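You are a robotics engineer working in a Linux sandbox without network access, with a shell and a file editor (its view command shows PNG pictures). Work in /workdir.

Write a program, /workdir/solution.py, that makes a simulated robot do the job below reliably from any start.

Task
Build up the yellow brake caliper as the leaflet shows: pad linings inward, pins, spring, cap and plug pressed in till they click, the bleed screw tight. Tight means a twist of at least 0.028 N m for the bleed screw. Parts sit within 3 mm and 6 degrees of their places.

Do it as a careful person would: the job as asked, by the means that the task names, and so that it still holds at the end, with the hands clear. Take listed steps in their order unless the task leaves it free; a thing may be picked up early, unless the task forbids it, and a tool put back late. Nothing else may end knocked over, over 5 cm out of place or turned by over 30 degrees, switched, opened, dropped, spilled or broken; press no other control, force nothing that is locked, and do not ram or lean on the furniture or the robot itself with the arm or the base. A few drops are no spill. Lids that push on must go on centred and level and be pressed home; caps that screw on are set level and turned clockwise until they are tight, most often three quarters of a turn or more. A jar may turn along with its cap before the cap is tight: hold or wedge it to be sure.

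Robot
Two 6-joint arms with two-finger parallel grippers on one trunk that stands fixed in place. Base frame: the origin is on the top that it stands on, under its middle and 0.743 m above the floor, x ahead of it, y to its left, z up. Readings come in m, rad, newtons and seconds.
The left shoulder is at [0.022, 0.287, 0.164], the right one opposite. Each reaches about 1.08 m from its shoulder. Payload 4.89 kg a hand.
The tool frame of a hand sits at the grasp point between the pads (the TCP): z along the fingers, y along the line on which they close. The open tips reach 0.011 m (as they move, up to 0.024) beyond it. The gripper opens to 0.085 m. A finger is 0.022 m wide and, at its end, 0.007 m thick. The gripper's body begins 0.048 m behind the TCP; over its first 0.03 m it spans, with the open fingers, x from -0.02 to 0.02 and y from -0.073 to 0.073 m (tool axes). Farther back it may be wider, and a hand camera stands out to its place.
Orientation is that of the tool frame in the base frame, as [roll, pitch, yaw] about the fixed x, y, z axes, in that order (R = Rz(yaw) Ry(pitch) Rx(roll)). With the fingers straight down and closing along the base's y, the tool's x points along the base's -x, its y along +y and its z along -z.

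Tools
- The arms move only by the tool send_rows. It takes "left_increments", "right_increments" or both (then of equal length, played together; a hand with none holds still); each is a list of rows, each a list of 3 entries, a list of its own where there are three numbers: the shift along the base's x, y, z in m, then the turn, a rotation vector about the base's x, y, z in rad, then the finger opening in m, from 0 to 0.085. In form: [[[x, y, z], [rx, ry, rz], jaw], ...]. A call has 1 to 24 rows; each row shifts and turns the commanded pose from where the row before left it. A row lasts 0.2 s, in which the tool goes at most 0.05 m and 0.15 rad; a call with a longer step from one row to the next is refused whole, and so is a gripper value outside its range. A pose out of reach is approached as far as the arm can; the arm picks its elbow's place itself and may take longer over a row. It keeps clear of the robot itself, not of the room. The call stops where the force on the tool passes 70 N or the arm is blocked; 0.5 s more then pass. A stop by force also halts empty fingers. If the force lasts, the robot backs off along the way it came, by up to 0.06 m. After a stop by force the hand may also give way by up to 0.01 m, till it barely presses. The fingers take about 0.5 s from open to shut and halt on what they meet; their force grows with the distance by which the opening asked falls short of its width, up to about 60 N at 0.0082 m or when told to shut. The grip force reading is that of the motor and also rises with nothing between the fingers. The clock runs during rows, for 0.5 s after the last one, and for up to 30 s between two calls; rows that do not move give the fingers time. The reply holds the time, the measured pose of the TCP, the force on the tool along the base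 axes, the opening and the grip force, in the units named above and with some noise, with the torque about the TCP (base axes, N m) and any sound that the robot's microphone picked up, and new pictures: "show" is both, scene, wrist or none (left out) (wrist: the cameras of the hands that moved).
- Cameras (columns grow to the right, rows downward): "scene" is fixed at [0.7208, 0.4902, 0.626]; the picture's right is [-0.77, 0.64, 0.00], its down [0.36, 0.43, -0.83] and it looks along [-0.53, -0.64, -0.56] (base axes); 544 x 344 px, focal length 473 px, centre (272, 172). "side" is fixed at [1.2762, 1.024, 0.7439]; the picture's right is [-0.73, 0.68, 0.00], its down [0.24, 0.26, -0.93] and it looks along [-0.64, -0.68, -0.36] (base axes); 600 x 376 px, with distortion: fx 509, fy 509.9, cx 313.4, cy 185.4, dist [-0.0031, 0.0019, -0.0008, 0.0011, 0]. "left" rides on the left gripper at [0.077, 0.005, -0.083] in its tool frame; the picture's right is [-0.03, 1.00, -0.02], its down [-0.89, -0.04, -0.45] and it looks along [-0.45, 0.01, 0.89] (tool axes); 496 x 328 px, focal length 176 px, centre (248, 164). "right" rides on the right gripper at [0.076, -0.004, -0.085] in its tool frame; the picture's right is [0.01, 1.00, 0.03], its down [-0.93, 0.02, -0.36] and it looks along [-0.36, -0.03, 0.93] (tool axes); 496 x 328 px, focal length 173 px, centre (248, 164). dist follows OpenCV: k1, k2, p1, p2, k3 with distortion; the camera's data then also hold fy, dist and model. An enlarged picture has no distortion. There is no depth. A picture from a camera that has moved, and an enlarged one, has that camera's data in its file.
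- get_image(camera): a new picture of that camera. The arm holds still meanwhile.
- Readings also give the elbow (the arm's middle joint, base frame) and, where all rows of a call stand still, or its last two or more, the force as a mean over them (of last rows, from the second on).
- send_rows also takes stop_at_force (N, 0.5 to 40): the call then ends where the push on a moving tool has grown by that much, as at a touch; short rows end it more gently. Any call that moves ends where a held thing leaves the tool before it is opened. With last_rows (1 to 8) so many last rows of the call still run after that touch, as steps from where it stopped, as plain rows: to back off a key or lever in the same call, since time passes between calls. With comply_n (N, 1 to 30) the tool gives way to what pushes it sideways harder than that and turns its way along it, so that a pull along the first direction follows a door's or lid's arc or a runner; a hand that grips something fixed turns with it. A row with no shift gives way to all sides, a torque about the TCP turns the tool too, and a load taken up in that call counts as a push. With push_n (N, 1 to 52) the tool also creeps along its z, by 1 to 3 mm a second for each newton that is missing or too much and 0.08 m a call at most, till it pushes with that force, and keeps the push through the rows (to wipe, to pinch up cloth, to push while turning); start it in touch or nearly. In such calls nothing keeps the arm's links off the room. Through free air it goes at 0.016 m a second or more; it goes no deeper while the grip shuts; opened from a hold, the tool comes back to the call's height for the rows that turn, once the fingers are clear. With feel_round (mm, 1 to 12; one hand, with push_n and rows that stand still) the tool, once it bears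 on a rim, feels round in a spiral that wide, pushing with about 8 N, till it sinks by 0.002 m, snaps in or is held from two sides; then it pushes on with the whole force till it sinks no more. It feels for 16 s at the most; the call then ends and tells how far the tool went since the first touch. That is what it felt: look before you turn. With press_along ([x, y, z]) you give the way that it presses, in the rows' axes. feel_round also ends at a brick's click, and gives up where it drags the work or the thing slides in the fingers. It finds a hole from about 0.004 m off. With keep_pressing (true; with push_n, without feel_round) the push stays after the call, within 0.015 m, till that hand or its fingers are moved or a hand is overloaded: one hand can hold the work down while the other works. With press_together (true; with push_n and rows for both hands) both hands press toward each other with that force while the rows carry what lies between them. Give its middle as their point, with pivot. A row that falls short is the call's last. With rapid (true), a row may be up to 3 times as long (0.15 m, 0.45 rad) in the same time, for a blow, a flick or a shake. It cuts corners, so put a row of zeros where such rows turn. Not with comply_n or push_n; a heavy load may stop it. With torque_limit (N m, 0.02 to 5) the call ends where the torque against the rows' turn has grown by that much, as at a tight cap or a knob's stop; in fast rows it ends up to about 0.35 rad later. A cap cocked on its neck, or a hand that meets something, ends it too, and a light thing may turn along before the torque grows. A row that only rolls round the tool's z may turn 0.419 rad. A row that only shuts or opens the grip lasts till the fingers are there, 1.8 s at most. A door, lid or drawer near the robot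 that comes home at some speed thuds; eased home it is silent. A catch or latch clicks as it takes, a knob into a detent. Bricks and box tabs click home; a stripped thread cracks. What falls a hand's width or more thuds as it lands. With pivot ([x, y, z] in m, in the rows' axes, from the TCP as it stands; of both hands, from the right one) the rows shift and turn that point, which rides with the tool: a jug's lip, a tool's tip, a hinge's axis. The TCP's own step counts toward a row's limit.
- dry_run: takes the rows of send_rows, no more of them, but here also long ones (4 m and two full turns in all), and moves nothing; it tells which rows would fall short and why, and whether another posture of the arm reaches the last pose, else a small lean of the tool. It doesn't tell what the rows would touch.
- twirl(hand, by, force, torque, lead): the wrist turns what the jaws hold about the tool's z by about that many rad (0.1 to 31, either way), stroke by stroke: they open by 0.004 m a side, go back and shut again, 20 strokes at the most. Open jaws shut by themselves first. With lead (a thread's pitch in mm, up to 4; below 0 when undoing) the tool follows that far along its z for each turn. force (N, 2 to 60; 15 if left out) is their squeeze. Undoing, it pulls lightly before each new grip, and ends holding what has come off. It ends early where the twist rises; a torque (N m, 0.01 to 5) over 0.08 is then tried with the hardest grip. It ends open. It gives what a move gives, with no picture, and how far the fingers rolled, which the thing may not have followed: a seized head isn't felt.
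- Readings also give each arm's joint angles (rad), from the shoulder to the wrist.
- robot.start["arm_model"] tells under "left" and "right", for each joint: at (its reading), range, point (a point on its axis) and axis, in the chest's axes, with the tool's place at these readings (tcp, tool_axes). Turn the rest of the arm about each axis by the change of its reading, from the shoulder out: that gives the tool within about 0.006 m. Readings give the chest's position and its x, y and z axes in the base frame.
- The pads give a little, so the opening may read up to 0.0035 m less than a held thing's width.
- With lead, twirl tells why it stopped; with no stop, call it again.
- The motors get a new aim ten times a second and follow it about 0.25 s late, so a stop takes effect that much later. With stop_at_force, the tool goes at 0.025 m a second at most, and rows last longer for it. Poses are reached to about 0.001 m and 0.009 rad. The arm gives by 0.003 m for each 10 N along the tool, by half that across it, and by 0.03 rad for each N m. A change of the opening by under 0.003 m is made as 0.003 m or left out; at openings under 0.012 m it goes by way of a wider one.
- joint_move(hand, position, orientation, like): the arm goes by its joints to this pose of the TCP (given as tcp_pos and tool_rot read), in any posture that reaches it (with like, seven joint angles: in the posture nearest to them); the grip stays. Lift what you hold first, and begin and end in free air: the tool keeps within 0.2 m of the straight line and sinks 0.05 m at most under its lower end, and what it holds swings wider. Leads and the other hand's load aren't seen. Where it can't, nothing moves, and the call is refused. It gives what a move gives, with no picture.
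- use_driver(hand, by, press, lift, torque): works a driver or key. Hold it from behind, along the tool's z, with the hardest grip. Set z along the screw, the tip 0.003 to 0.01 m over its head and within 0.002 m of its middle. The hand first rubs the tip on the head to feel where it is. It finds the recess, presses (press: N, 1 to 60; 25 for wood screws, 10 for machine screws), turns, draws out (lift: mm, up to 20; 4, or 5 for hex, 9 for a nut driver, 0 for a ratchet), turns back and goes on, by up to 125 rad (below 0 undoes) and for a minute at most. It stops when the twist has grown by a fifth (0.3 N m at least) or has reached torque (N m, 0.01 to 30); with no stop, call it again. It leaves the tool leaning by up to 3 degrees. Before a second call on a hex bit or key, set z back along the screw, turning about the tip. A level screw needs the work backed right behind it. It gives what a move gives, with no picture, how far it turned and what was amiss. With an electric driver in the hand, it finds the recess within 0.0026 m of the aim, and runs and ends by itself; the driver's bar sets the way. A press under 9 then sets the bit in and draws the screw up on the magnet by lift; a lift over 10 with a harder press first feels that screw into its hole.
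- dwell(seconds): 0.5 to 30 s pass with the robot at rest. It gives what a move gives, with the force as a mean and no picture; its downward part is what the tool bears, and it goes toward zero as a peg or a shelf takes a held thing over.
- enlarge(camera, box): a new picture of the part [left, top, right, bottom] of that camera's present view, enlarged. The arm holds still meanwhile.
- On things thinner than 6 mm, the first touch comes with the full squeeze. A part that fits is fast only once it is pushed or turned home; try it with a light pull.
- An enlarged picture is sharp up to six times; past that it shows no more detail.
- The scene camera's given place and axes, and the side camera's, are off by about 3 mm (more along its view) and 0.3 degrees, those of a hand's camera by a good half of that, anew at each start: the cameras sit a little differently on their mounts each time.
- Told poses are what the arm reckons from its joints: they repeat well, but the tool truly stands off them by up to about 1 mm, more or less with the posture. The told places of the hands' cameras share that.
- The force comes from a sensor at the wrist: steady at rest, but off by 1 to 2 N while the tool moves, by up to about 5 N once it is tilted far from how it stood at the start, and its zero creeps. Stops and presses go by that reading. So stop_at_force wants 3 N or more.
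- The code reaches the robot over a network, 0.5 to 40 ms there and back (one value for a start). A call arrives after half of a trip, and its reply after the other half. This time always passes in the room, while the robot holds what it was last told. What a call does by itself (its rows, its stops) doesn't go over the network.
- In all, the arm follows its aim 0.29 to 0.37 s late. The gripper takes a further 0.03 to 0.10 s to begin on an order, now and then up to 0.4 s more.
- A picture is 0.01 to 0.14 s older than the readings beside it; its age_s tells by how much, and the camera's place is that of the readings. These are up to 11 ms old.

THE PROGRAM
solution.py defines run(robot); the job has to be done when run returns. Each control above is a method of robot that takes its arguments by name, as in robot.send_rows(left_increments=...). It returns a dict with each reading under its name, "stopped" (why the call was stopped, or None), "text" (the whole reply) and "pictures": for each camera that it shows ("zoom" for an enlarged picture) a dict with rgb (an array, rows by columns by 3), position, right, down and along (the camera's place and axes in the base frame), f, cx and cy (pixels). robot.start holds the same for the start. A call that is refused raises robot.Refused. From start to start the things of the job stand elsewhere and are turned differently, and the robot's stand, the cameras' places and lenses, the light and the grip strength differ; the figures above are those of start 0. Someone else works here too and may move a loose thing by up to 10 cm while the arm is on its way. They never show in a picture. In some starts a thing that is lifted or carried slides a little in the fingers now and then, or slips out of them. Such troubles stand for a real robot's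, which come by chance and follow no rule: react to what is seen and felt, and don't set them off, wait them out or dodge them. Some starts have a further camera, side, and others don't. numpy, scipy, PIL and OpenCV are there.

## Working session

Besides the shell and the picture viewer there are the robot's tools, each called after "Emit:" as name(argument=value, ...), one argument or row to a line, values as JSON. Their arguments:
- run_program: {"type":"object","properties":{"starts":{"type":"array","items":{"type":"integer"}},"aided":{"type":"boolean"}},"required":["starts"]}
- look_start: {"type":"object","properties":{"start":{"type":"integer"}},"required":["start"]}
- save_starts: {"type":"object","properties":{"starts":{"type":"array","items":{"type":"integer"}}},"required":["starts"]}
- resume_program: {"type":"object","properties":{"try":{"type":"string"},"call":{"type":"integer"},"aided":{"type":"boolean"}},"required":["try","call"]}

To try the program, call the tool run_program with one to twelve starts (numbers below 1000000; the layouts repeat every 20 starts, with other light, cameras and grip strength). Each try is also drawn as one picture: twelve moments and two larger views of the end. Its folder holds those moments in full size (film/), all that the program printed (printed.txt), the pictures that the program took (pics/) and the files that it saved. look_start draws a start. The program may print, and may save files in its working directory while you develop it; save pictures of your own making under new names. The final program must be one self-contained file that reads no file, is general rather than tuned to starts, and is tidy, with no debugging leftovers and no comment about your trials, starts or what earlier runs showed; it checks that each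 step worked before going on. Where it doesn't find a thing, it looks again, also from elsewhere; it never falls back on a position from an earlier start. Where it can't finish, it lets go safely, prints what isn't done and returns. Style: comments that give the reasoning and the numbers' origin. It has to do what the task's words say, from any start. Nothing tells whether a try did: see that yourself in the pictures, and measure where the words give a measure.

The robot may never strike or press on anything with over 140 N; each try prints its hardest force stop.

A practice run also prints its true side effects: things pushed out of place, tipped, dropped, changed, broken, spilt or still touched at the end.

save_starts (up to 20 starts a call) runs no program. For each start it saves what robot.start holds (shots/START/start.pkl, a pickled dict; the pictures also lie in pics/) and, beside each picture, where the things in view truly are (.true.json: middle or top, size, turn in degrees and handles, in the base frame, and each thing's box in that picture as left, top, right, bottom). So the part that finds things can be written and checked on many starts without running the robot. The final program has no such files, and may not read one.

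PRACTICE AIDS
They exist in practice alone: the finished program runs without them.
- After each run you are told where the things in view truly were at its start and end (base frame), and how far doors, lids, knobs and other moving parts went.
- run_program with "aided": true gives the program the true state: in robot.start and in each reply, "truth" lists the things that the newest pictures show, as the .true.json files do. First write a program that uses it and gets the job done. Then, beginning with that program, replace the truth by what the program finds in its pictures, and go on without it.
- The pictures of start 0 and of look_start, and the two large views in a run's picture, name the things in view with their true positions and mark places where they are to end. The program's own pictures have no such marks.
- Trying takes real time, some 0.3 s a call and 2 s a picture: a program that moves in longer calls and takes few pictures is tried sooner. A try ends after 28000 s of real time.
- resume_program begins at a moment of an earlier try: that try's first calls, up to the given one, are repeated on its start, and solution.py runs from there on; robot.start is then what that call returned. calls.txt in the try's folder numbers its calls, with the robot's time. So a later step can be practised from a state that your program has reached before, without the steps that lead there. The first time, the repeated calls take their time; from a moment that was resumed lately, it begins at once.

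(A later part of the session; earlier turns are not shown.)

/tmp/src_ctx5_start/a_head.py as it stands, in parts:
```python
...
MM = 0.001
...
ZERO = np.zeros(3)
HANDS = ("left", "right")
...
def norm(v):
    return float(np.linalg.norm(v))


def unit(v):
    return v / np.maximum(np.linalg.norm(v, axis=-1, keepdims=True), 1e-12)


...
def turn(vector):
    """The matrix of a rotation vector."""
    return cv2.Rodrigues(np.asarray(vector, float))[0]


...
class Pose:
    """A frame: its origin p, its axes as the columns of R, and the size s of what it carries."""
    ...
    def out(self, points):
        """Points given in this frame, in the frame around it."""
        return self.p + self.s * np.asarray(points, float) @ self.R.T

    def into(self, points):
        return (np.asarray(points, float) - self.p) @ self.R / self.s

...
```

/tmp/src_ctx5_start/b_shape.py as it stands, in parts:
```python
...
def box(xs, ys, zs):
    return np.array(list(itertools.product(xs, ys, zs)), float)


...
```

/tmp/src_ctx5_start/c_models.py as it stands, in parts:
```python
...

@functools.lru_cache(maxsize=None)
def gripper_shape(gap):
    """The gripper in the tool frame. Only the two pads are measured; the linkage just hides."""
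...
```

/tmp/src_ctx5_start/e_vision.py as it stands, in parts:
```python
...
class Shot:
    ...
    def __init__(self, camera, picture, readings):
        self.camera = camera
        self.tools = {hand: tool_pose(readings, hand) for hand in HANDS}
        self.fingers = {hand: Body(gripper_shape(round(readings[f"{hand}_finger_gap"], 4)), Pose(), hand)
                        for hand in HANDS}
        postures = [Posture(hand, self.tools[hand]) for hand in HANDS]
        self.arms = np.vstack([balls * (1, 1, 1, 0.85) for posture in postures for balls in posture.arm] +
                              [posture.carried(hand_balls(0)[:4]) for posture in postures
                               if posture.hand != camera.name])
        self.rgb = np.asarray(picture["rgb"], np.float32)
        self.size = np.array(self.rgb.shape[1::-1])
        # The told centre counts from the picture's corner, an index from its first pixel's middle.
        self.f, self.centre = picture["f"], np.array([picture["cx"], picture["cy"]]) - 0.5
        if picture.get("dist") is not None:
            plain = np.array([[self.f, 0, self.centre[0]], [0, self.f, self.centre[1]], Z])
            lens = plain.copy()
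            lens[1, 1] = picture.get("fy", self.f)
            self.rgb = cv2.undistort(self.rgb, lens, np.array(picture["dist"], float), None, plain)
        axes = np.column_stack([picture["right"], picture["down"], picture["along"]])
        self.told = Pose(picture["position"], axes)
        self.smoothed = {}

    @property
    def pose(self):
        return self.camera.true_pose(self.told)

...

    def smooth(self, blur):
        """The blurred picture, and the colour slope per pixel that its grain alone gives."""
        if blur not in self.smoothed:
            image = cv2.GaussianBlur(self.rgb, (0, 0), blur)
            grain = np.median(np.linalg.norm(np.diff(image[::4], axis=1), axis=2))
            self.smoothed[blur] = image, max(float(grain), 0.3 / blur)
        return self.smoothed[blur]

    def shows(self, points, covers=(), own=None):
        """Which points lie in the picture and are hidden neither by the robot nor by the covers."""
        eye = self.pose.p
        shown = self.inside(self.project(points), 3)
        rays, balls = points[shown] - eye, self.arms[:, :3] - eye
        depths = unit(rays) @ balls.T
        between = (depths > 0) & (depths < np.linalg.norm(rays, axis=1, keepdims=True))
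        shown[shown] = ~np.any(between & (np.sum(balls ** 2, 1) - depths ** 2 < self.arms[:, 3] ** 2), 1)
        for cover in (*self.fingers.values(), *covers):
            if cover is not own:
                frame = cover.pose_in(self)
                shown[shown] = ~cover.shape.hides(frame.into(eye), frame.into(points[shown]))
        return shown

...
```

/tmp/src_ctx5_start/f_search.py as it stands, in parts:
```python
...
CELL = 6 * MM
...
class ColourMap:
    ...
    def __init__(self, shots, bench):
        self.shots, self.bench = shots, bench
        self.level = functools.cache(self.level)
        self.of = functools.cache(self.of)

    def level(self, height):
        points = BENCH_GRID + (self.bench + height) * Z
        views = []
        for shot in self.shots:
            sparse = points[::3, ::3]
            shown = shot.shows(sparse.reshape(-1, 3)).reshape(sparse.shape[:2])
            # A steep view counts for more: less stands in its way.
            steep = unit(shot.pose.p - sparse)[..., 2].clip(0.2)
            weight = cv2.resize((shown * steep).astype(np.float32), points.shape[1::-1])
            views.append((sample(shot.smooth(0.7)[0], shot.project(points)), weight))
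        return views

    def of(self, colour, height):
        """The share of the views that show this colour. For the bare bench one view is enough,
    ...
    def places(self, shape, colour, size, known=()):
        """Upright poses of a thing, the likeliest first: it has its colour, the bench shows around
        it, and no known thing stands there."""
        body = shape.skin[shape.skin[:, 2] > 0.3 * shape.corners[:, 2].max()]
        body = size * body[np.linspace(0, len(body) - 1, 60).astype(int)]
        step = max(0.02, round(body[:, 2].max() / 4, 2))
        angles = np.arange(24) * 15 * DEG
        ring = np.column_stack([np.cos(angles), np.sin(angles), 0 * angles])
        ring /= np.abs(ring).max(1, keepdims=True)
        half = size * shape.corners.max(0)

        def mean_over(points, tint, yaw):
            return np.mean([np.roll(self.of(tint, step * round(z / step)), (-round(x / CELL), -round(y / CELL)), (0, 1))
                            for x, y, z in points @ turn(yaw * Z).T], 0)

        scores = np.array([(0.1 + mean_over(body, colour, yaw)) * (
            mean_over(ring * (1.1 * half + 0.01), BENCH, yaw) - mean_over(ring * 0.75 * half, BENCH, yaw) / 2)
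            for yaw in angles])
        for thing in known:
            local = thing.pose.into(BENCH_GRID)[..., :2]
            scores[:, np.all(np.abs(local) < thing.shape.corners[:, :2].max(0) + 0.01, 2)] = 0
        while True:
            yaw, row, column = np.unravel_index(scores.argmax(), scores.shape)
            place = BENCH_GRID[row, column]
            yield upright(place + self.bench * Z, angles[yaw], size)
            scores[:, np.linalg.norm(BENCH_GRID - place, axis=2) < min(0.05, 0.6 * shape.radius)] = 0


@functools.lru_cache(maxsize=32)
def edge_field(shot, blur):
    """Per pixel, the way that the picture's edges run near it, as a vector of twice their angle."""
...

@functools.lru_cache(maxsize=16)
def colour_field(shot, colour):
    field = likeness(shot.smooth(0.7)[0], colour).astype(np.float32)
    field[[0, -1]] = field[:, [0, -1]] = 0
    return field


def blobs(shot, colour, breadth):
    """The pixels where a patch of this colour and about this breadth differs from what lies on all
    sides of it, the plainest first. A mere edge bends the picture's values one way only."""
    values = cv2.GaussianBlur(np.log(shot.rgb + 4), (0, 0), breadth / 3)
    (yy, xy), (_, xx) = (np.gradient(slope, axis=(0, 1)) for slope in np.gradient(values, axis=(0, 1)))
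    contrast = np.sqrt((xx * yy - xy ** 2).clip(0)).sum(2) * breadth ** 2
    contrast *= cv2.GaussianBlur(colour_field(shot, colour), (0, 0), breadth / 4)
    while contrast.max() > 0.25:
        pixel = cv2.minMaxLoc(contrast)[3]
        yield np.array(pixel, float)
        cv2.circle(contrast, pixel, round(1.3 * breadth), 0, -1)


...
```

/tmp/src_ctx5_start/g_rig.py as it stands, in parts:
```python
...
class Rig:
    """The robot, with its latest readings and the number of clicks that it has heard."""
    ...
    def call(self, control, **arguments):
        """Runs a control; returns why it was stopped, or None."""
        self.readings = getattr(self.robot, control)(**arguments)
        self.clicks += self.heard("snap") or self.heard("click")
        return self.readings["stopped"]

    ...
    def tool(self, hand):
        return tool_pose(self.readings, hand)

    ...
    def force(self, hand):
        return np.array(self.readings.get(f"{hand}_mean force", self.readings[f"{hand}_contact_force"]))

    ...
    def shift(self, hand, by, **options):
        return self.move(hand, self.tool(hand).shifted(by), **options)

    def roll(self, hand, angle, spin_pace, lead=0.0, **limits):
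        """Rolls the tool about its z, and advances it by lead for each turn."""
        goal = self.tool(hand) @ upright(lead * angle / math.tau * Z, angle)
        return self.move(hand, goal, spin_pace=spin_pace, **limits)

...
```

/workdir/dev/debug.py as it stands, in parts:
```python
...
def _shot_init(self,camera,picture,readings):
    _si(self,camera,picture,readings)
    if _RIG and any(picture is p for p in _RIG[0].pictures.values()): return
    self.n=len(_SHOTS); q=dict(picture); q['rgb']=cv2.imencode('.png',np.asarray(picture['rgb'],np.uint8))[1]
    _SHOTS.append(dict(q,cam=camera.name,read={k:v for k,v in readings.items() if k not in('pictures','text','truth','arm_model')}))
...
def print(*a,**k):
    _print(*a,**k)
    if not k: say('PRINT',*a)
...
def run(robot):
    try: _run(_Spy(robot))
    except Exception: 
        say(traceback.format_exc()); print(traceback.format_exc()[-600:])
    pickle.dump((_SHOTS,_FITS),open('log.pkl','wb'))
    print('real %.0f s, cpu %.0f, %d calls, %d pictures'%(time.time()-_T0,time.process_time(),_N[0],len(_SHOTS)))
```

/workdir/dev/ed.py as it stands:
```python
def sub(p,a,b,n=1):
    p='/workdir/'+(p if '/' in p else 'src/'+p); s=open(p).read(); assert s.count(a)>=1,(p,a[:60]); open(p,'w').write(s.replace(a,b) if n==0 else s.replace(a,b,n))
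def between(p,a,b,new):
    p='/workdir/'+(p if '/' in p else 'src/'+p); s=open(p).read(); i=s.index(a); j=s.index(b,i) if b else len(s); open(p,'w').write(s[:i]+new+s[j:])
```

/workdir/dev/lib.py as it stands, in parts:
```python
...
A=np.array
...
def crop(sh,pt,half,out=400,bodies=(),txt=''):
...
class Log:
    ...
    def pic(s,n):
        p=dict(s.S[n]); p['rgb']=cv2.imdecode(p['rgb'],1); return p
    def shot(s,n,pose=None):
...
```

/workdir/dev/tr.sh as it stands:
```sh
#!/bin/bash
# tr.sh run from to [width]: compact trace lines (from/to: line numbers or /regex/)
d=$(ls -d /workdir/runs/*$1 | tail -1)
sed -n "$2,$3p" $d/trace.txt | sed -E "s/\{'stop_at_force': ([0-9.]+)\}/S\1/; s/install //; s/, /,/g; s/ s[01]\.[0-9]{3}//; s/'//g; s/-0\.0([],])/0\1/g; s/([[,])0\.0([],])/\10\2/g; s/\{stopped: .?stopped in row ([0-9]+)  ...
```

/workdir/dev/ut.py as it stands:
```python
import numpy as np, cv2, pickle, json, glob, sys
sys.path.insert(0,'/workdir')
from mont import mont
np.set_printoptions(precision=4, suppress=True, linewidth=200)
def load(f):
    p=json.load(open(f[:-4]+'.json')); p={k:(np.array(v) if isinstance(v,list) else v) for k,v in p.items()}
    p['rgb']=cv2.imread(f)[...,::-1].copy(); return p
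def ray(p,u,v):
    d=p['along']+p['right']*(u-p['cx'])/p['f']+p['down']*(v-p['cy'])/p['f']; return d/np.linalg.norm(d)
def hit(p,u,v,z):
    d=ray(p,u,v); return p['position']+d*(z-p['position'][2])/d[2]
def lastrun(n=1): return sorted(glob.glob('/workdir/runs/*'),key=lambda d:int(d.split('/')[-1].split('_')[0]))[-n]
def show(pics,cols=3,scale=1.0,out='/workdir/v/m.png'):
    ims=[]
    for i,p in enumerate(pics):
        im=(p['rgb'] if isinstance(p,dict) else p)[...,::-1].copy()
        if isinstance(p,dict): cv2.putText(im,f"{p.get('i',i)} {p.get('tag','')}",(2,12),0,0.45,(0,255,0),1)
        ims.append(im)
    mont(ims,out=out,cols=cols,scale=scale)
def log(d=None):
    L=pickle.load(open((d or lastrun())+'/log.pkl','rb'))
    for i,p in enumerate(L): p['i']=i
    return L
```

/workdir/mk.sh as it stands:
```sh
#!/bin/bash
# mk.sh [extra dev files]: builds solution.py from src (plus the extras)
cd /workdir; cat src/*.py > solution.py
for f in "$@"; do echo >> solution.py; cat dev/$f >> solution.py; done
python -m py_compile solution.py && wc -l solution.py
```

```bash
cd /workdir/dev && python - <<'EOF'
from ed import *
sub('e_vision.py','self.rgb = np.asarray(picture["rgb"], np.float32)','self.rgb = np.asarray(picture["rgb"], np.uint8)')
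sub('e_vision.py','''        self.smoothed = {}
''','')
between('e_vision.py','    def smooth(self, blur):','    def shows(','''    @functools.lru_cache(maxsize=16)
    def smooth(self, blur):
        """The blurred picture, and the colour slope per pixel that its grain alone gives."""
        image = cv2.GaussianBlur(self.rgb.astype(np.float32), (0, 0), blur)
        grain = np.median(np.linalg.norm(np.diff(image[::4], axis=1), axis=2))
        return image, max(float(grain), 0.3 / blur)

''')
sub('f_search.py','np.log(shot.rgb + 4)','np.log(shot.rgb.astype(np.float32) + 4)')
sub('f_search.py','@functools.lru_cache(maxsize=32)\ndef edge_field','@functools.lru_cache(maxsize=12)\ndef edge_field')
sub('f_search.py','@functools.lru_cache(maxsize=16)\ndef colour_field','@functools.lru_cache(maxsize=8)\ndef colour_field')
sub('c_models.py','@functools.lru_cache(maxsize=None)\ndef gripper_shape','@functools.lru_cache(maxsize=16)\ndef gripper_shape')
sub('f_search.py','''        self.level = functools.cache(self.level)
        self.of = functools.cache(self.of)

    def level(self, height):
''','''
    def level(self, height):
        """For each picture: what it shows over the grid at this height, and how much that counts."""
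''')
sub('f_search.py','''        half = size * shape.corners.max(0)

        def mean_over(points, tint, yaw):
            return np.mean([np.roll(self.of(tint, step * round(z / step)), (-round(x / CELL), -round(y / CELL)), (0, 1))
                            for x, y, z in points @ turn(yaw * Z).T], 0)
''','''        half, share = size * shape.corners.max(0), functools.cache(self.of)

        def mean_over(points, tint, yaw):
            return sum(np.roll(share(tint, step * round(z / step)), (-round(x / CELL), -round(y / CELL)), (0, 1))
                       for x, y, z in points @ turn(yaw * Z).T) / len(points)
''')
sub('dev/debug.py','''q['rgb']=cv2.imencode('.png',np.asarray(picture['rgb'],np.uint8))[1]''','''q['rgb']=f'shot{self.n}.png'; cv2.imwrite(q['rgb'],np.asarray(picture['rgb'],np.uint8))''')
sub('dev/debug.py',"""print('real %.0f s, cpu %.0f, %d calls, %d pictures'%(time.time()-_T0,time.process_time(),_N[0],len(_SHOTS)))""",
"""import resource; print('real %.0f s, cpu %.0f, %d pictures, %d MB'%(time.time()-_T0,time.process_time(),len(_SHOTS),resource.getrusage(0).ru_maxrss/1024))""")
sub('dev/lib.py',"p['rgb']=cv2.imdecode(p['rgb'],1)","p['rgb']=cv2.imread(s.d+'/'+p['rgb']) if isinstance(p['rgb'],str) else cv2.imdecode(p['rgb'],1)")
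EOF
cd ..; for s in 59 63 66; do echo == $s; grep -n "PLAN.*pin\|MEASURE.*pin\|PRINT" runs/029_start$s/trace.txt | cut -c1-150 | head -14; done
```

```text
== 59
158: 129.2 PLAN first pin left  cost 1.28 short 0.047 [[1.24, 0.55, 0.05, -2.53], [1.11, 0.34, 0.11, -2.15]]
199: 174.9 MEASURE first pin  [ -0.4 -44.9  -1. ] 1.3
200: 174.9 PLAN first pin left begun cost 0.12 short 0.000 [[1.21, 0.33, 0.11, -2.04], [1.1, 0.34, 0.11, -2.15]]
222: 202.9 MEASURE first pin fast [-0.  -0.6 -1. ] 3.5
223: 202.9 PLAN second pin left  cost 1.50 short 0.047 [[1.3, 0.59, 0.05, -2.47], [1.16, 0.39, 0.11, -2.1]]
270: 249.3 PRINT second pin: it snags on its way in
278: 253.1 PLAN second pin left  cost 1.50 short 0.047 [[1.3, 0.59, 0.05, -2.48], [1.16, 0.39, 0.11, -2.1]]
361: 305.6 PRINT second pin: it snags on its way in
369: 309.2 PLAN second pin left  cost 1.50 short 0.047 [[1.3, 0.6, 0.05, -2.48], [1.16, 0.39, 0.11, -2.1]]
446: 355.9 PRINT second pin: it snags on its way in
454: 359.4 PLAN second pin left  cost 1.50 short 0.047 [[1.3, 0.6, 0.05, -2.48], [1.16, 0.39, 0.11, -2.1]]
516: 429.5 PRINT second pin: it does not show where it was let go
859: 496.2 PRINT second pin: the left arm has no free way to [ 0.18  -0.376  0.188]
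1206: 563.5 PRINT second pin: the left arm has no free way to [ 0.18  -0.376  0.188]
== 63
148: 114.5 PLAN first pin left  cost 1.46 short 0.056 [[1.21, 0.61, 0.05, -1.73], [1.13, 0.33, 0.11, -1.92]]
191: 157.0 MEASURE first pin  [  2.5 -54.1  -5.1] 4.0
192: 157.0 PLAN first pin left begun cost 0.22 short 0.000 [[1.28, 0.33, 0.11, -1.74], [1.11, 0.32, 0.11, -1.94]]
219: 176.1 MEASURE first pin fast [-0.2 -0.3  0. ] 0.9
220: 176.1 PLAN second pin left  cost 1.50 short 0.047 [[1.2, 0.56, 0.05, -1.74], [1.15, 0.37, 0.11, -1.9]]
450: 387.1 PRINT second pin: it does not show where it was let go
900: 487.1 PRINT second pin: neither hand has room to take the second pin to its seat
1382: 589.9 PRINT second pin: neither hand has room to take the second pin to its seat
1869: 693.0 PRINT second pin: neither hand has room to take the second pin to its seat
2391: 799.5 PRINT second pin: neither hand has room to take the second pin to its seat
2873: 898.0 PRINT second pin: neither hand has room to take the second pin to its seat
3316: 991.3 PRINT second pin: neither hand has room to take the second pin to its seat
3802:1089.5 PRINT second pin: neither hand has room to take the second pin to its seat
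4324:1195.8 PRINT second pin: neither hand has room to take the second pin to its seat
== 66
144: 105.8 PLAN first pin left  cost 1.60 short 0.052 [[1.14, 0.71, 0.04, -1.88], [1.21, 0.43, 0.11, -1.95]]
167: 129.0 PRINT first pin: the left arm has no free way to [ 0.054 -0.027  0.14 ]
176: 132.9 PLAN first pin left  cost 1.60 short 0.052 [[1.13, 0.71, 0.04, -1.88], [1.21, 0.43, 0.11, -1.95]]
276: 176.9 PRINT first pin: it snags on its way in
283: 186.9 PLAN first pin left  cost 1.60 short 0.052 [[1.14, 0.71, 0.04, -1.89], [1.21, 0.43, 0.11, -1.95]]
413: 231.3 PRINT first pin: it snags on its way in
420: 233.4 PLAN first pin left  cost 1.60 short 0.052 [[1.14, 0.71, 0.04, -1.9], [1.21, 0.43, 0.11, -1.95]]
501: 279.0 PRINT first pin: it does not show where it was let go
839: 354.1 PRINT first pin: the right arm has no free way to [0.241 0.388 0.182]
1178: 431.1 PRINT first pin: the right arm has no free way to [0.241 0.388 0.182]
1517: 507.4 PRINT first pin: the right arm has no free way to [0.241 0.388 0.182]
1852: 584.0 PRINT first pin: the right arm has no free way to [0.241 0.388 0.182]
2187: 661.2 PRINT first pin: the right arm has no free way to [0.241 0.388 0.182]
2526: 738.0 PRINT first pin: the right arm has no free way to [0.241 0.388 0.182]
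```

View /workdir/runs/029_start66/film.png

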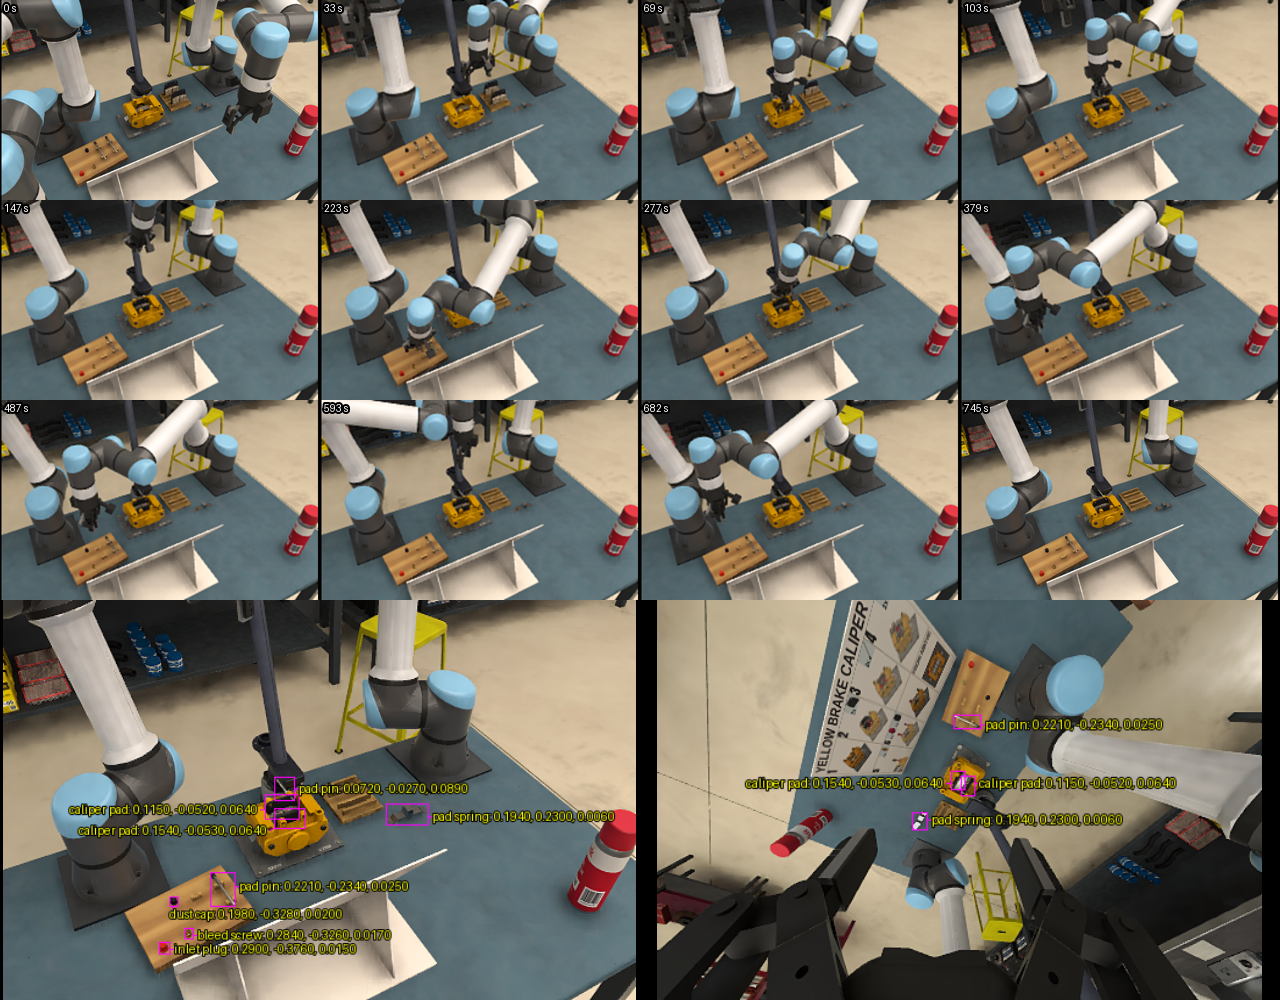

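```bash
cd /workdir && echo 59; dev/tr.sh 029_start59 232 270 150 | grep -v "lambda\|close_look"; echo 66; dev/tr.sh 029_start66 160 167 420 | grep -v "lambda\|close_look";  dev/tr.sh 029_start66 184 276 150 | grep -v "lambda\|close_look"; dev/tr.sh 029_start66 428 501 150 | grep -v "lambda\|close_look"
```

```text
59
 213.6 attempt carry_in l 5  [92.8,-188.9,80.5] F [-0.6,-0.6,-1.5] gap 5.6 33.0 
 213.6  way left [ 1.3   0.59  0.08 -2.48] [ 1.24  0.38  0.14 -2.01] room 0.00 top 0.40 n 25
 219.4 carry_in travel l 24  [57.4,16.7,171.9] F [-1.2,-1.2,-1.5] gap 5.6 33.0 
 220.5 carry_in travel l 2  [57.5,16.3,139.5] F [-1.8,-1.2,0.4] gap 5.6 32.9 
 221.7 attempt carry_in l 1 S7.0 [57.5,16.5,125.1] F [-1.8,-0.9,-0.5] gap 5.6 33.1 
 221.7  fit#111 see_in_hand PIN [-31.9,-0.3,31.0] [179.6,21.6,-0.1] d[-0.7,-0.3,-0.2] m0.64 n300 [le53,si54]
 222.9 carry_in settle l 1  [57.5,16.3,125.0] F [-2.0,-0.7,-0.2] gap 5.6 32.5 
 223.8 carry_in settle l 1  [58.3,16.5,125.1] F [-2.2,-0.4,-0.3] gap 5.6 32.6 
 224.7 carry_in settle l 1  [57.9,15.6,124.5] F [-1.0,-0.1,-0.7] gap 5.6 33.6 
 225.8 attempt carry_in l 1 S7.0 [57.8,15.3,121.4] F [-2.1,-1.1,-1.0] gap 5.6 33.3 {STOP1}
 226.7 attempt carry_in l 1 S7.0 [57.5,16.5,124.7] F [-1.1,-0.7,-1.2] gap 5.6 33.1 
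 226.7  fit#115 see_in_hand PIN [-31.9,-0.2,29.4] [179.6,19.2,-0.1] d[0,0.1,-1.6] m0.62 n349 [le55,sc56,si57]
 228.1 carry_in settle l 1  [56.6,16.4,125.7] F [-0.7,-1.2,-0.7] gap 5.6 32.8 
 229.3 attempt carry_in l 1 S7.0 [56.5,16.1,119.1] F [-2.0,-1.0,-1.0] gap 5.6 32.4 {STOP1}
 230.3 attempt carry_in l 1 S7.0 [56.0,16.2,125.1] F [-0.7,-0.9,-1.9] gap 5.6 32.4 
 230.3  fit#119 see_in_hand PIN [-30.7,0,29.9] [179.6,20.4,-0.1] d[1.2,0.2,0.6] m0.54 n235 [le58,sc59]
 231.5 carry_in settle l 1  [56.3,16.1,125.1] F [-0.9,-0.9,-1.0] gap 5.6 32.3 
 233.2 attempt carry_in l 1 S7.0 [56.4,15.7,112.1] F [-1.7,-0.2,1.6] gap 5.6 32.6 {STOP1}
 233.2  way left [ 1.24  0.38  0.11 -2.01] [ 1.3   0.59  0.08 -2.47] room 0.00 top 0.32 n 22
 238.7 put_away travel l 23  [92.0,-186.8,80.1] F [-1.1,-0.1,-0.7] gap 5.6 32.7 
 239.6 put_away settle l 1  [91.4,-187.9,66.3] F [-1.9,-0.3,-0.2] gap 5.6 32.2 
 240.5 put_away settle l 1  [91.5,-187.8,66.3] F [-1.7,-0.2,-0.3] gap 5.6 32.3 
 241.4 put_away settle l 1  [91.1,-187.9,65.2] F [-1.5,0,0.0] gap 5.6 32.7 
 242.3 put_away settle l 1  [92.0,-187.7,66.3] F [-1.6,-0.3,0] gap 5.6 32.5 
 243.2 put_away settle l 1  [92.2,-187.5,65.1] F [-2.3,-1.0,-0.1] gap 5.6 32.6 
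 244.1 put_away settle l 1  [91.9,-187.7,66.2] F [-2.0,-0.9,-0.3] gap 5.6 32.9 
 245.2 put_away tare l 2  [91.9,-187.7,66.2] F [-2.0,-1.0,-0.1] gap 5.6 32.4 
 246.8 attempt put_away l 1 S7.0 [92.1,-188.5,52.0] F [-0.7,-0.5,-0.4] gap 5.1 32.6 {STOP1}
 247.9 let_go grip l 1  [92.1,-188.4,52.0] F [-0.7,-0.4,-0.4] gap 14.7 0.0 
 249.3 put_away let_go l 4  [105.5,-198.3,99.2] F [-1.4,-0.2,-0.4] gap 14.7 0.1 
 249.3 PRINT second pin: it snags on its way in
66
 121.8 put_away settle l 1  [239.0,-281.4,61.3] F [-0.1,0.7,-0.7] gap 5.6 84.3 
 122.7 put_away settle l 1  [239.2,-282.4,61.0] F [-0.2,0.5,-0.4] gap 5.6 84.7 
 123.9 put_away tare l 2  [239.3,-282.2,61.1] F [-0.3,0.5,-0.7] gap 5.6 84.6 
 125.5 attempt put_away l 1 S7.0 [239.5,-282.5,41.2] F [-2.3,1.6,5.4] gap 5.6 84.5 
 126.4 let_go ease l 1  [239.5,-282.5,41.2] F [-0.2,0.4,0.5] gap 5.6 84.7 
 127.5 let_go grip l 1  [239.5,-282.5,41.2] F [-0.1,0.6,-0.1] gap 14.8 0.0 
 129.0 put_away let_go l 4  [257.1,-279.6,87.1] F [-0.3,0.7,-1.3] gap 14.8 0.0 
 129.0 PRINT first pin: the left arm has no free way to [ 0.054 -0.027  0.14 ]
 141.3 attempt carry_in l 5  [239.2,-281.8,76.2] F [-0.8,0.5,-1.2] gap 5.6 84.6 
 141.3  way left [ 1.13  0.71  0.08 -1.87] [ 1.28  0.43  0.14 -1.88] room 0.00 top 0.32 n 30
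 147.3 carry_in travel l 24  [54.4,-27.4,316.6] F [0,0.5,-0.9] gap 5.6 84.5 
 149.4 carry_in travel l 7  [54.5,-26.9,140.6] F [-0.7,0.5,-0.7] gap 5.6 84.8 
 150.7 attempt carry_in l 1 S7.0 [53.7,-26.5,125.6] F [-0.5,0.9,-0.4] gap 5.6 84.2 
 150.7  fit#95 see_in_hand PIN [-37.0,-0.1,32.5] [-179.8,22.1,0] d[0.5,-0.1,-1.0] m0.55 n204 [le44,sc45]
 152.7 attempt carry_in l 1 S7.0 [53.3,-27.0,110.6] F [-0.2,1.3,1.4] gap 5.6 85.0 {STOP1}
 154.0 attempt carry_in l 1 S7.0 [53.7,-27.1,124.7] F [-0.6,0.7,-1.2] gap 5.6 85.0 
 154.0  fit#99 see_in_hand PIN [-36.8,-0.1,32.6] [-179.8,22.4,0] d[0.1,0,0.1] m0.45 n296 [le47,sc48,si49]
 156.9 carry_in settle l 1  [53.7,-27.2,124.7] F [-0.3,0.7,-0.9] gap 5.6 84.8 
 158.5 attempt carry_in l 1 S7.0 [53.2,-25.7,110.6] F [-0.2,0.8,0.9] gap 5.6 84.3 {STOP1}
 159.7 attempt carry_in l 1 S7.0 [53.4,-27.1,124.3] F [-0.3,1.1,-0.9] gap 5.6 84.8 
 159.7  fit#133 see_in_hand PIN [-36.2,-0.1,31.7] [-179.8,22.6,0] d[0.6,0,-0.9] m0.49 n303 [le50,sc51,si52]
 163.4 attempt carry_in l 1 S7.0 [52.8,-26.7,110.4] F [0,1.0,0.3] gap 5.6 85.1 {STOP1}
 163.4  way left [ 1.28  0.43  0.11 -1.88] [ 1.14  0.71  0.08 -1.88] room 0.00 top 0.24 n 19
 168.3 put_away travel l 20  [237.6,-283.8,75.3] F [-0.2,0.8,-0.6] gap 5.6 84.8 
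 169.4 put_away settle l 2  [238.8,-283.1,59.8] F [-0.3,0.5,-0.8] gap 5.6 84.5 
 170.3 put_away settle l 1  [238.3,-284.0,60.5] F [-0.5,0.9,-0.8] gap 5.6 84.4 
 171.3 put_away settle l 1  [237.7,-283.1,60.2] F [0,0.9,-0.9] gap 5.6 84.5 
 172.5 put_away tare l 2  [237.7,-283.2,60.0] F [-0.1,0.8,-1.0] gap 5.6 84.7 
 174.2 attempt put_away l 1 S7.0 [237.7,-282.7,43.0] F [-1.0,2.1,-1.7] gap 5.6 84.4 {STOP1}
 175.4 let_go grip l 1  [237.9,-283.2,43.7] F [-0.5,0.7,-1.0] gap 14.8 0.3 
 176.9 put_away let_go l 4  [256.6,-280.6,89.9] F [-0.6,0.4,-1.1] gap 14.8 0.1 
 176.9 PRINT first pin: it snags on its way in
 241.9 attempt carry_in l 5  [238.7,-283.0,76.3] F [-0.3,0.6,-0.9] gap 5.6 85.0 
 241.9  way left [ 1.14  0.71  0.08 -1.9 ] [ 1.28  0.43  0.14 -1.88] room 0.00 top 0.32 n 30
 247.8 carry_in travel l 24  [55.0,-26.8,316.8] F [-0.2,0.9,-1.1] gap 5.6 84.7 
 250.0 carry_in travel l 7  [54.8,-27.1,139.7] F [-0.6,1.0,-1.0] gap 5.6 84.3 
 251.3 attempt carry_in l 1 S7.0 [54.9,-26.0,125.3] F [-0.3,0.7,-1.0] gap 5.6 85.0 
 251.3  fit#281 see_in_hand PIN [-38.2,0,32.8] [-179.9,21.8,0] d[0.2,0,-0.3] m0.53 n204 [le66,sc67]
 253.4 carry_in settle l 1  [55.3,-27.5,124.8] F [-0.3,0.8,-0.7] gap 5.6 84.4 
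 254.8 attempt carry_in l 1 S7.0 [54.8,-26.9,111.0] F [-0.6,2.0,6.0] gap 5.6 84.6 
 255.7 carry_in settle l 1  [55.0,-26.9,110.0] F [-0.5,3.1,11.7] gap 5.6 84.5 
 256.6 carry_in settle l 1  [54.8,-27.2,110.1] F [-0.6,4.0,15.0] gap 5.6 84.0 
 257.6 carry_in settle l 1  [55.0,-27.2,109.6] F [-4.1,3.0,16.5] gap 5.6 84.7 
 258.5 carry_in settle l 1  [54.9,-27.1,109.7] F [-4.7,3.9,18.2] gap 5.6 84.0 
 259.4 carry_in settle l 1  [54.9,-27.0,109.6] F [-4.6,4.2,20.3] gap 5.6 84.6 
 260.3 carry_in settle l 1  [54.8,-27.0,109.7] F [-4.9,4.4,20.5] gap 5.6 85.3 
 261.2 carry_in settle l 1  [54.8,-27.1,109.6] F [-4.6,5.1,22.5] gap 5.6 84.5 
 262.3 slide tare l 2  [54.8,-27.1,109.6] F [-4.6,5.0,22.5] gap 5.6 84.3 
 263.5 carry_in slide l 1 S13.0 [56.2,-27.3,109.8] F [2.4,0.9,2.7] gap 5.6 84.6 {STOP1}
 265.4 carry_in slide l 1 S13.0 [85.5,-27.7,109.1] F [-4.4,0.9,0.4] gap 5.6 85.3 
 266.4 attempt press l 1  [85.6,-27.7,109.1] F [-11.5,3.3,7.8] gap 5.6 84.7 
 267.3 attempt press l 1  [85.7,-27.7,109.2] F [-22.1,6.0,15.7] gap 5.6 85.1 
 268.2 attempt press l 1  [85.8,-27.7,109.2] F [-29.1,6.0,17.2] gap 5.6 84.3 
 269.1 attempt press l 1  [85.9,-27.7,109.2] F [-38.5,3.3,20.7] gap 5.6 85.1 
 270.0 attempt press l 1  [85.9,-27.7,109.2] F [-44.2,6.2,22.3] gap 5.6 84.3 
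 270.9 attempt press l 1  [86.0,-27.7,109.3] F [-55.8,4.3,23.8] gap 5.6 84.6 
 271.9 attempt press l 1  [86.3,-27.6,109.2] F [-63.2,3.8,25.8] gap 5.6 84.6 
 272.8 press ease l 1  [85.9,-27.6,109.0] F [-20.1,8.6,21.3] gap 5.6 84.6 
 273.7 press ease l 1  [85.8,-27.6,109.0] F [-12.7,5.1,22.3] gap 5.6 84.5 
 274.6 press ease l 1  [85.2,-27.7,108.3] F [-8.7,6.4,19.7] gap 5.6 84.6 
 275.5 press ease l 1  [85.0,-27.8,108.0] F [-6.0,6.3,20.8] gap 5.6 84.3 
 277.5 let_go grip l 1  [85.0,-27.8,107.9] F [-0.7,0.9,-0.3] gap 14.8 0.0 
 279.0 attempt let_go l 4  [103.5,-27.3,147.0] F [-0.4,0.7,-0.6] gap 14.8 0.0 
 279.0  fit#315 settled PIN [34.4,-27.0,91.1] [-0.1,0.3,-0.7] d[-2.1,0.1,-0.6] m0.15 n303 [le69,si71]
 279.0  fit#316 settled PIN [35.7,-27.3,86.9] [-0.1,-3.6,-0.5] d[-1.0,-0.2,-0.5] m0.24 n301 [le69,si71]
 279.0  fit#317 settled PIN [33.8,-27.0,90.8] [0,0.1,-0.7] d[1.3,0,-0.9] m0.15 n302 [le69,si71]
 279.0  fit#318 settled PIN [34.0,-27.8,87.2] [-0.1,-3.0,0.1] d[1.4,-0.7,0.1] m0.22 n299 [le69,si71]
 279.0  fit#319 settled PIN [28.2,-26.1,92.0] [-0.1,1.0,-1.3] d[-0.3,0.9,0.2] m0.21 n300 [le69,si71]
 279.0  fit#320 settled PIN [30.2,-27.8,85.7] [-0.2,-4.0,0] d[1.6,-0.8,-1.1] m0.19 n301 [le69,si71]
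 279.0 PRINT first pin: it does not show where it was let go
```

```bash
cd /workdir/dev && cat > t12.py <<'EOF'
from lib import *
ims=[]
for r in ('029_start66','029_start63','029_start59'):
    L=Log(r); c=[]
    pt=A([0,0,0.07])
    for n in range(min(len(L.S),160)):
        p=L.S[n]; cam=Pose(p['position'],np.column_stack([p['right'],p['down'],p['along']])); l=cam.into(pt)
        if l[2]<0.05: continue
        u=A([p['cx'],p['cy']])+p['f']*l[:2]/l[2]; k=p['f']/l[2]; m=0.04*k
        if m<u[0]<496-m and m<u[1]<328-m:
            sh=L.shot(n)
            if sh.shows(pt+box((-.03,.03),(-.03,.03),(-.03,.03))).mean()>0.8: c.append((k,n,sh))
    c.sort(key=lambda e:-e[0]); used=[]
    for k,n,sh in c:
        if all(unit(sh.pose.p-pt)@unit(q-pt)<0.93 for q in used) and len(used)<3:
            used.append(sh.pose.p); im=crop(sh,pt,0.085,420,(),f'{r[-2:]} {sh.camera.name}{n} {sh.pose.p.round(2)}'); ims.append((255*(im/255.)**0.6).astype(np.uint8))
    del L
show(ims,3)
EOF
python t12.py
```

```text
(no output)
```

View /workdir/v/m.png

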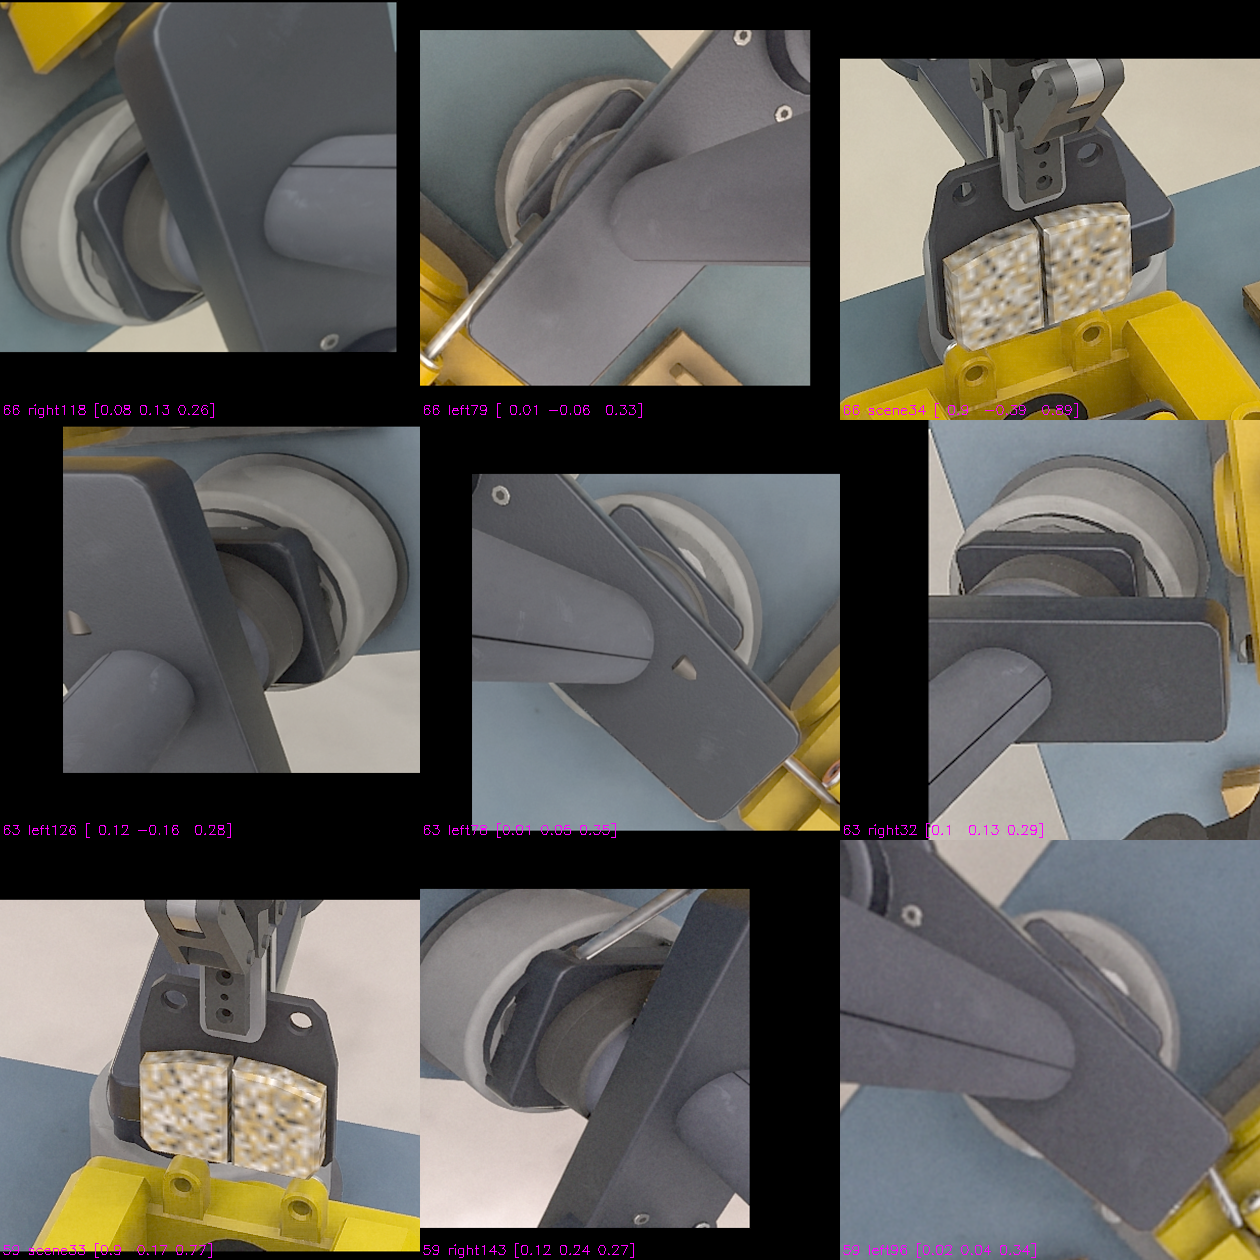

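```bash
cd /workdir && grep -n " 26[0-3]\.\| 25[0-5]\." runs/029_start66/calls.txt | cut -c1-60; dev/tr.sh 029_start63 228 450 130 | grep -v "lambda\|close_look\|settle" | cut -c1-150 | head -40; cat > dev/probe1.py <<'EOF'
def run(robot):
    rig=Rig.__new__(Rig); rig.robot=robot; rig.readings=robot.start; rig.clicks=0; rig.jaws={'left':0.0,'right':0.085}; rig.tares={h:ZERO for h in HANDS}
    def rd(tag):
        T=[]
        for _ in range(4):
            rig.call('dwell',seconds=0.5); T.append(rig.readings['left_torque'])
        T=np.mean(T,0); print(tag,(rig.tool('left').p*1000).round(1),rig.force('left').round(1),T.round(3)); return rig.force('left'),T
    f1,t1=rd('loaded')
    rig.shift('left',0.014*Z); f0,t0=rd('free')
    f,t=f1-f0,t1-t0; print('lever',(np.cross(f,t)/(f@f)*1000).round(1),'dir',unit(f).round(2))
EOF
./mk.sh probe1.py
```

```text
203:203 250.0 s send_rows
204:204 251.3 s send_rows
205:205 251.3 s enlarge
206:206 251.4 s enlarge
207:207 251.4 s enlarge
208:208 253.4 s send_rows
209:209 254.8 s send_rows
210:210 255.7 s send_rows
215:215 260.3 s send_rows
216:216 261.2 s send_rows
217:217 262.3 s send_rows
218:218 263.5 s send_rows
 184.7 take grip l 1  [137.5,-152.1,47.3] F [-0.1,1.5,0.7] gap 5.5 32.0 
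 186.3 attempt carry_in l 5  [137.2,-152.0,81.9] F [0.6,1.5,-0.7] gap 5.5 31.8 
 186.3  way left [ 1.2   0.56  0.08 -1.74] [ 1.25  0.38  0.14 -1.81] room -0.00 top 0.40 n 24
 192.1 carry_in travel l 24  [53.0,21.7,143.5] F [-0.1,4.0,1.8] gap 5.5 32.4 
 192.9 carry_in travel l 1  [52.9,21.5,143.4] F [-0.4,3.9,0.6] gap 5.5 31.6 
 194.1 attempt carry_in l 1 S7.0 [52.8,20.7,129.9] F [1.8,5.8,4.3] gap 6.1 31.6 
 194.1  fit#114 see_in_hand PIN [-32.6,0.4,31.1] [-179.9,20.8,0] d[-0.8,0.4,-0.3] m0.24 n413 [le55,sc56,si57]
 198.2 attempt carry_in l 1 S7.0 [46.6,20.1,130.3] F [7.0,3.7,2.4] gap 6.1 31.2 {left hand out of reach,approached as far as the a
 205.0 slide tare l 2  [46.6,20.2,130.0] F [6.8,3.8,1.9] gap 6.1 32.1 
 206.6 carry_in slide l 1 S13.0 [59.3,21.3,125.2] F [-1.5,0.1,0.3] gap 5.5 32.0 {STOP1}
 207.7 carry_in slide l 1 S13.0 [59.5,21.3,125.3] F [-1.3,1.0,0.1] gap 5.5 32.3 {STOP1}
 208.8 carry_in slide l 1 S13.0 [59.4,21.4,125.1] F [-1.2,0.5,-0.3] gap 5.5 32.0 {STOP1}
 226.1 carry_in slide l 4 {push_n: 13.0,feel_round: 4,press_along: [0.996,0.084,-0.001]} [60.1,19.7,123.8] F [-7.0,0.1,-0.6] gap 5
 227.0 slide ease l 1  [57.6,19.6,123.4] F [0.7,-0.3,1.5] gap 5.5 31.3 
 227.9 slide ease l 1  [56.1,18.5,123.8] F [0.9,2.8,0.6] gap 5.5 31.7 
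 228.8 slide ease l 1  [54.8,18.8,123.3] F [0.8,1.6,2.3] gap 5.5 32.3 
 229.7 slide ease l 1  [53.7,17.8,123.4] F [0.6,3.2,2.8] gap 5.5 32.0 
 230.6 slide ease l 1  [52.9,17.7,123.4] F [2.6,2.0,1.9] gap 5.5 32.1 
 232.0 carry_in slide l 1 S13.0 [60.0,19.3,123.8] F [-1.4,1.4,-0.7] gap 5.5 31.6 {STOP1}
 233.1 carry_in slide l 1 S13.0 [60.1,19.3,123.8] F [-1.8,0.3,-0.1] gap 5.5 31.6 {STOP1}
 250.4 carry_in slide l 4 {push_n: 13.0,feel_round: 4,press_along: [0.996,0.084,-0.001]} [60.6,22.0,122.4] F [-6.3,0.6,-0.4] gap 5
 251.4 slide ease l 1  [59.9,21.8,122.4] F [0.5,2.6,-0.1] gap 5.5 32.3 
 252.2 slide ease l 1  [59.1,21.4,122.2] F [0.7,5.7,2.8] gap 5.5 31.8 
 253.1 slide ease l 1  [57.2,21.4,122.4] F [0.1,1.2,2.1] gap 5.5 31.8 
 253.9 slide ease l 1  [54.8,20.9,122.2] F [-0.5,2.4,0.2] gap 5.5 32.0 
 254.8 slide ease l 1  [54.5,20.7,122.0] F [-0.3,3.2,2.7] gap 5.5 31.6 
 255.6 slide ease l 1  [53.0,20.2,121.8] F [0.1,2.3,3.1] gap 5.5 31.9 
 256.9 carry_in slide l 1 S13.0 [60.6,22.0,121.7] F [-0.6,1.1,-1.5] gap 5.5 31.5 {STOP1}
 258.0 carry_in slide l 1 S13.0 [60.9,22.1,121.3] F [-0.9,0.7,-2.6] gap 5.5 31.6 {STOP1}
 262.8 carry_in slide l 4 {push_n: 13.0,feel_round: 4,press_along: [0.996,0.084,-0.001]} [61.3,21.6,121.3] F [-8.1,1.6,-0.6] gap 5
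 263.6 slide ease l 1  [58.5,21.3,121.3] F [0.1,0.4,2.6] gap 5.5 31.8 
 264.4 slide ease l 1  [56.5,20.7,121.7] F [0.5,1.0,0.7] gap 5.5 31.6 
 265.2 slide ease l 1  [56.2,20.3,121.6] F [1.2,3.6,2.5] gap 5.5 31.5 
 266.1 slide ease l 1  [54.5,20.1,121.4] F [0.2,2.5,2.7] gap 5.5 31.6 
 266.9 slide ease l 1  [53.0,20.0,121.2] F [0.9,0.7,-0.3] gap 5.5 31.8 
 267.7 slide ease l 1  [52.3,19.5,121.1] F [2.4,5.4,2.6] gap 5.5 32.0 
 268.7 attempt carry_in l 2  [47.5,20.6,116.0] F [5.1,7.6,5.2] gap 6.1 31.0 
 269.7 attempt carry_in l 1 S7.0 [47.9,21.3,116.5] F [5.8,7.0,2.3] gap 6.1 31.9 {STOP1,left hand out of reach,approached as far as
 269.7  fit#148 see_in_hand PIN [-32.1,-0.3,18.3] [-179.9,0.7,0.1] d[1.6,-0.1,-0.6] m0.28 n404 [le58,sc59,si60]
 278.3 attempt carry_in l 3 S7.0 [47.5,21.0,116.1] F [4.8,5.5,0.2] gap 6.1 32.1 {left hand out of reach,approached as far as the a
1908 solution.py
```

Emit:
resume_program(
  try="029_start66",
  call=217,
)

```text
start 66: the program ran to its end; ended at 271 s after 9 calls; force stops 0; side effects: bc pin1 is still touched; picture: runs/030_start66/film.png
truly, at the start (base frame, m): caliper pad middle [0.054, 0.135, 0.044], turned 90.0 degrees; caliper pad middle [0.123, 0.135, 0.044], turned 90.0 degrees; pad pin middle [0.221, -0.234, 0.025], turned -83.0 degrees; pad pin middle [0.227, -0.283, 0.025], turned -83.0 degrees; pad spring middle [0.194, 0.23, 0.006], turned -93.0 degrees; bleed screw middle [0.284, -0.326, 0.017], turned -40.0 degrees; dust cap middle [0.198, -0.328, 0.02], turned -157.0 degrees; inlet plug middle [0.29, -0.376, 0.015], turned -92.0 degrees; leaflet middle [0.44, -0.158, 0.129], turned -90.0 degrees; brake cleaner can middle [0.564, 0.404, 0.108], turned -78.0 degrees
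truly, at the end (base frame, m): caliper pad middle [0.115, -0.053, 0.064], turned 89.0 degrees; caliper pad middle [0.154, -0.053, 0.064], turned -91.0 degrees; pad pin middle [0.221, -0.234, 0.025], turned -83.0 degrees; pad pin middle [0.044, -0.026, 0.099], turned -91.0 degrees; pad spring middle [0.194, 0.23, 0.006], turned -93.0 degrees; bleed screw middle [0.284, -0.326, 0.017], turned -40.0 degrees; dust cap middle [0.198, -0.328, 0.02], turned -157.0 degrees; inlet plug middle [0.29, -0.376, 0.015], turned -92.0 degrees; pad rack middle [0.088, 0.134, 0.008], turned -90.0 degrees; small parts block middle [0.236, -0.307, 0.009], turned -83.0 degrees; leaflet middle [0.44, -0.158, 0.129], turned -90.0 degrees
loaded [ 54.9 -27.2 109.3] [-4.6  5.  22. ] [-0.03   1.292 -0.145]
free [ 55.8 -26.7 116.2] [-0.1  0.7 -1.2] [-0.115  0.042  0.04 ]
lever [-51.6   2.  -10.3] dir [-0.19  0.18  0.97]
```

```bash
cd /workdir && cat > dev/probe1.py <<'EOF'
def run(robot):
    rig=Rig.__new__(Rig); rig.robot=robot; rig.readings=robot.start; rig.clicks=0; rig.jaws={'left':0.0,'right':0.085}; rig.tares={h:ZERO for h in HANDS}
    held=Pose(np.array([-38.2,0,32.8])*MM,Rotation.from_euler('xyz',[-179.9,21.8,0],degrees=True).as_matrix(),1.02)
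    tail=lambda:(rig.tool('left')@held).out(-11*MM*X)
    def to(x,y,z):
        for _ in range(2): s=rig.shift('left',np.array([x,y,z])*MM-tail(),stop_at_force=3.0,pace=0.002)
        return s
    rig.shift('left',0.014*Z)
    for y in (-27,-32,-36,-40,-45):
        to(-3,y,102); s=to(-3,y,84); print('down',(tail()/MM).round(1),bool(s)); to(-3,y,102)
    to(-3,-40,125); to(35,-40,125)
    for y,z in ((0,125),(0,110),(-15,110),(-22,110),(-26,110)):
        to(30,y,z); s=to(-2,y,z); print('back',(tail()/MM).round(1),str(s)[:60]); to(30,y,z)
EOF
./mk.sh probe1.py
```

```text
1911 solution.py
```

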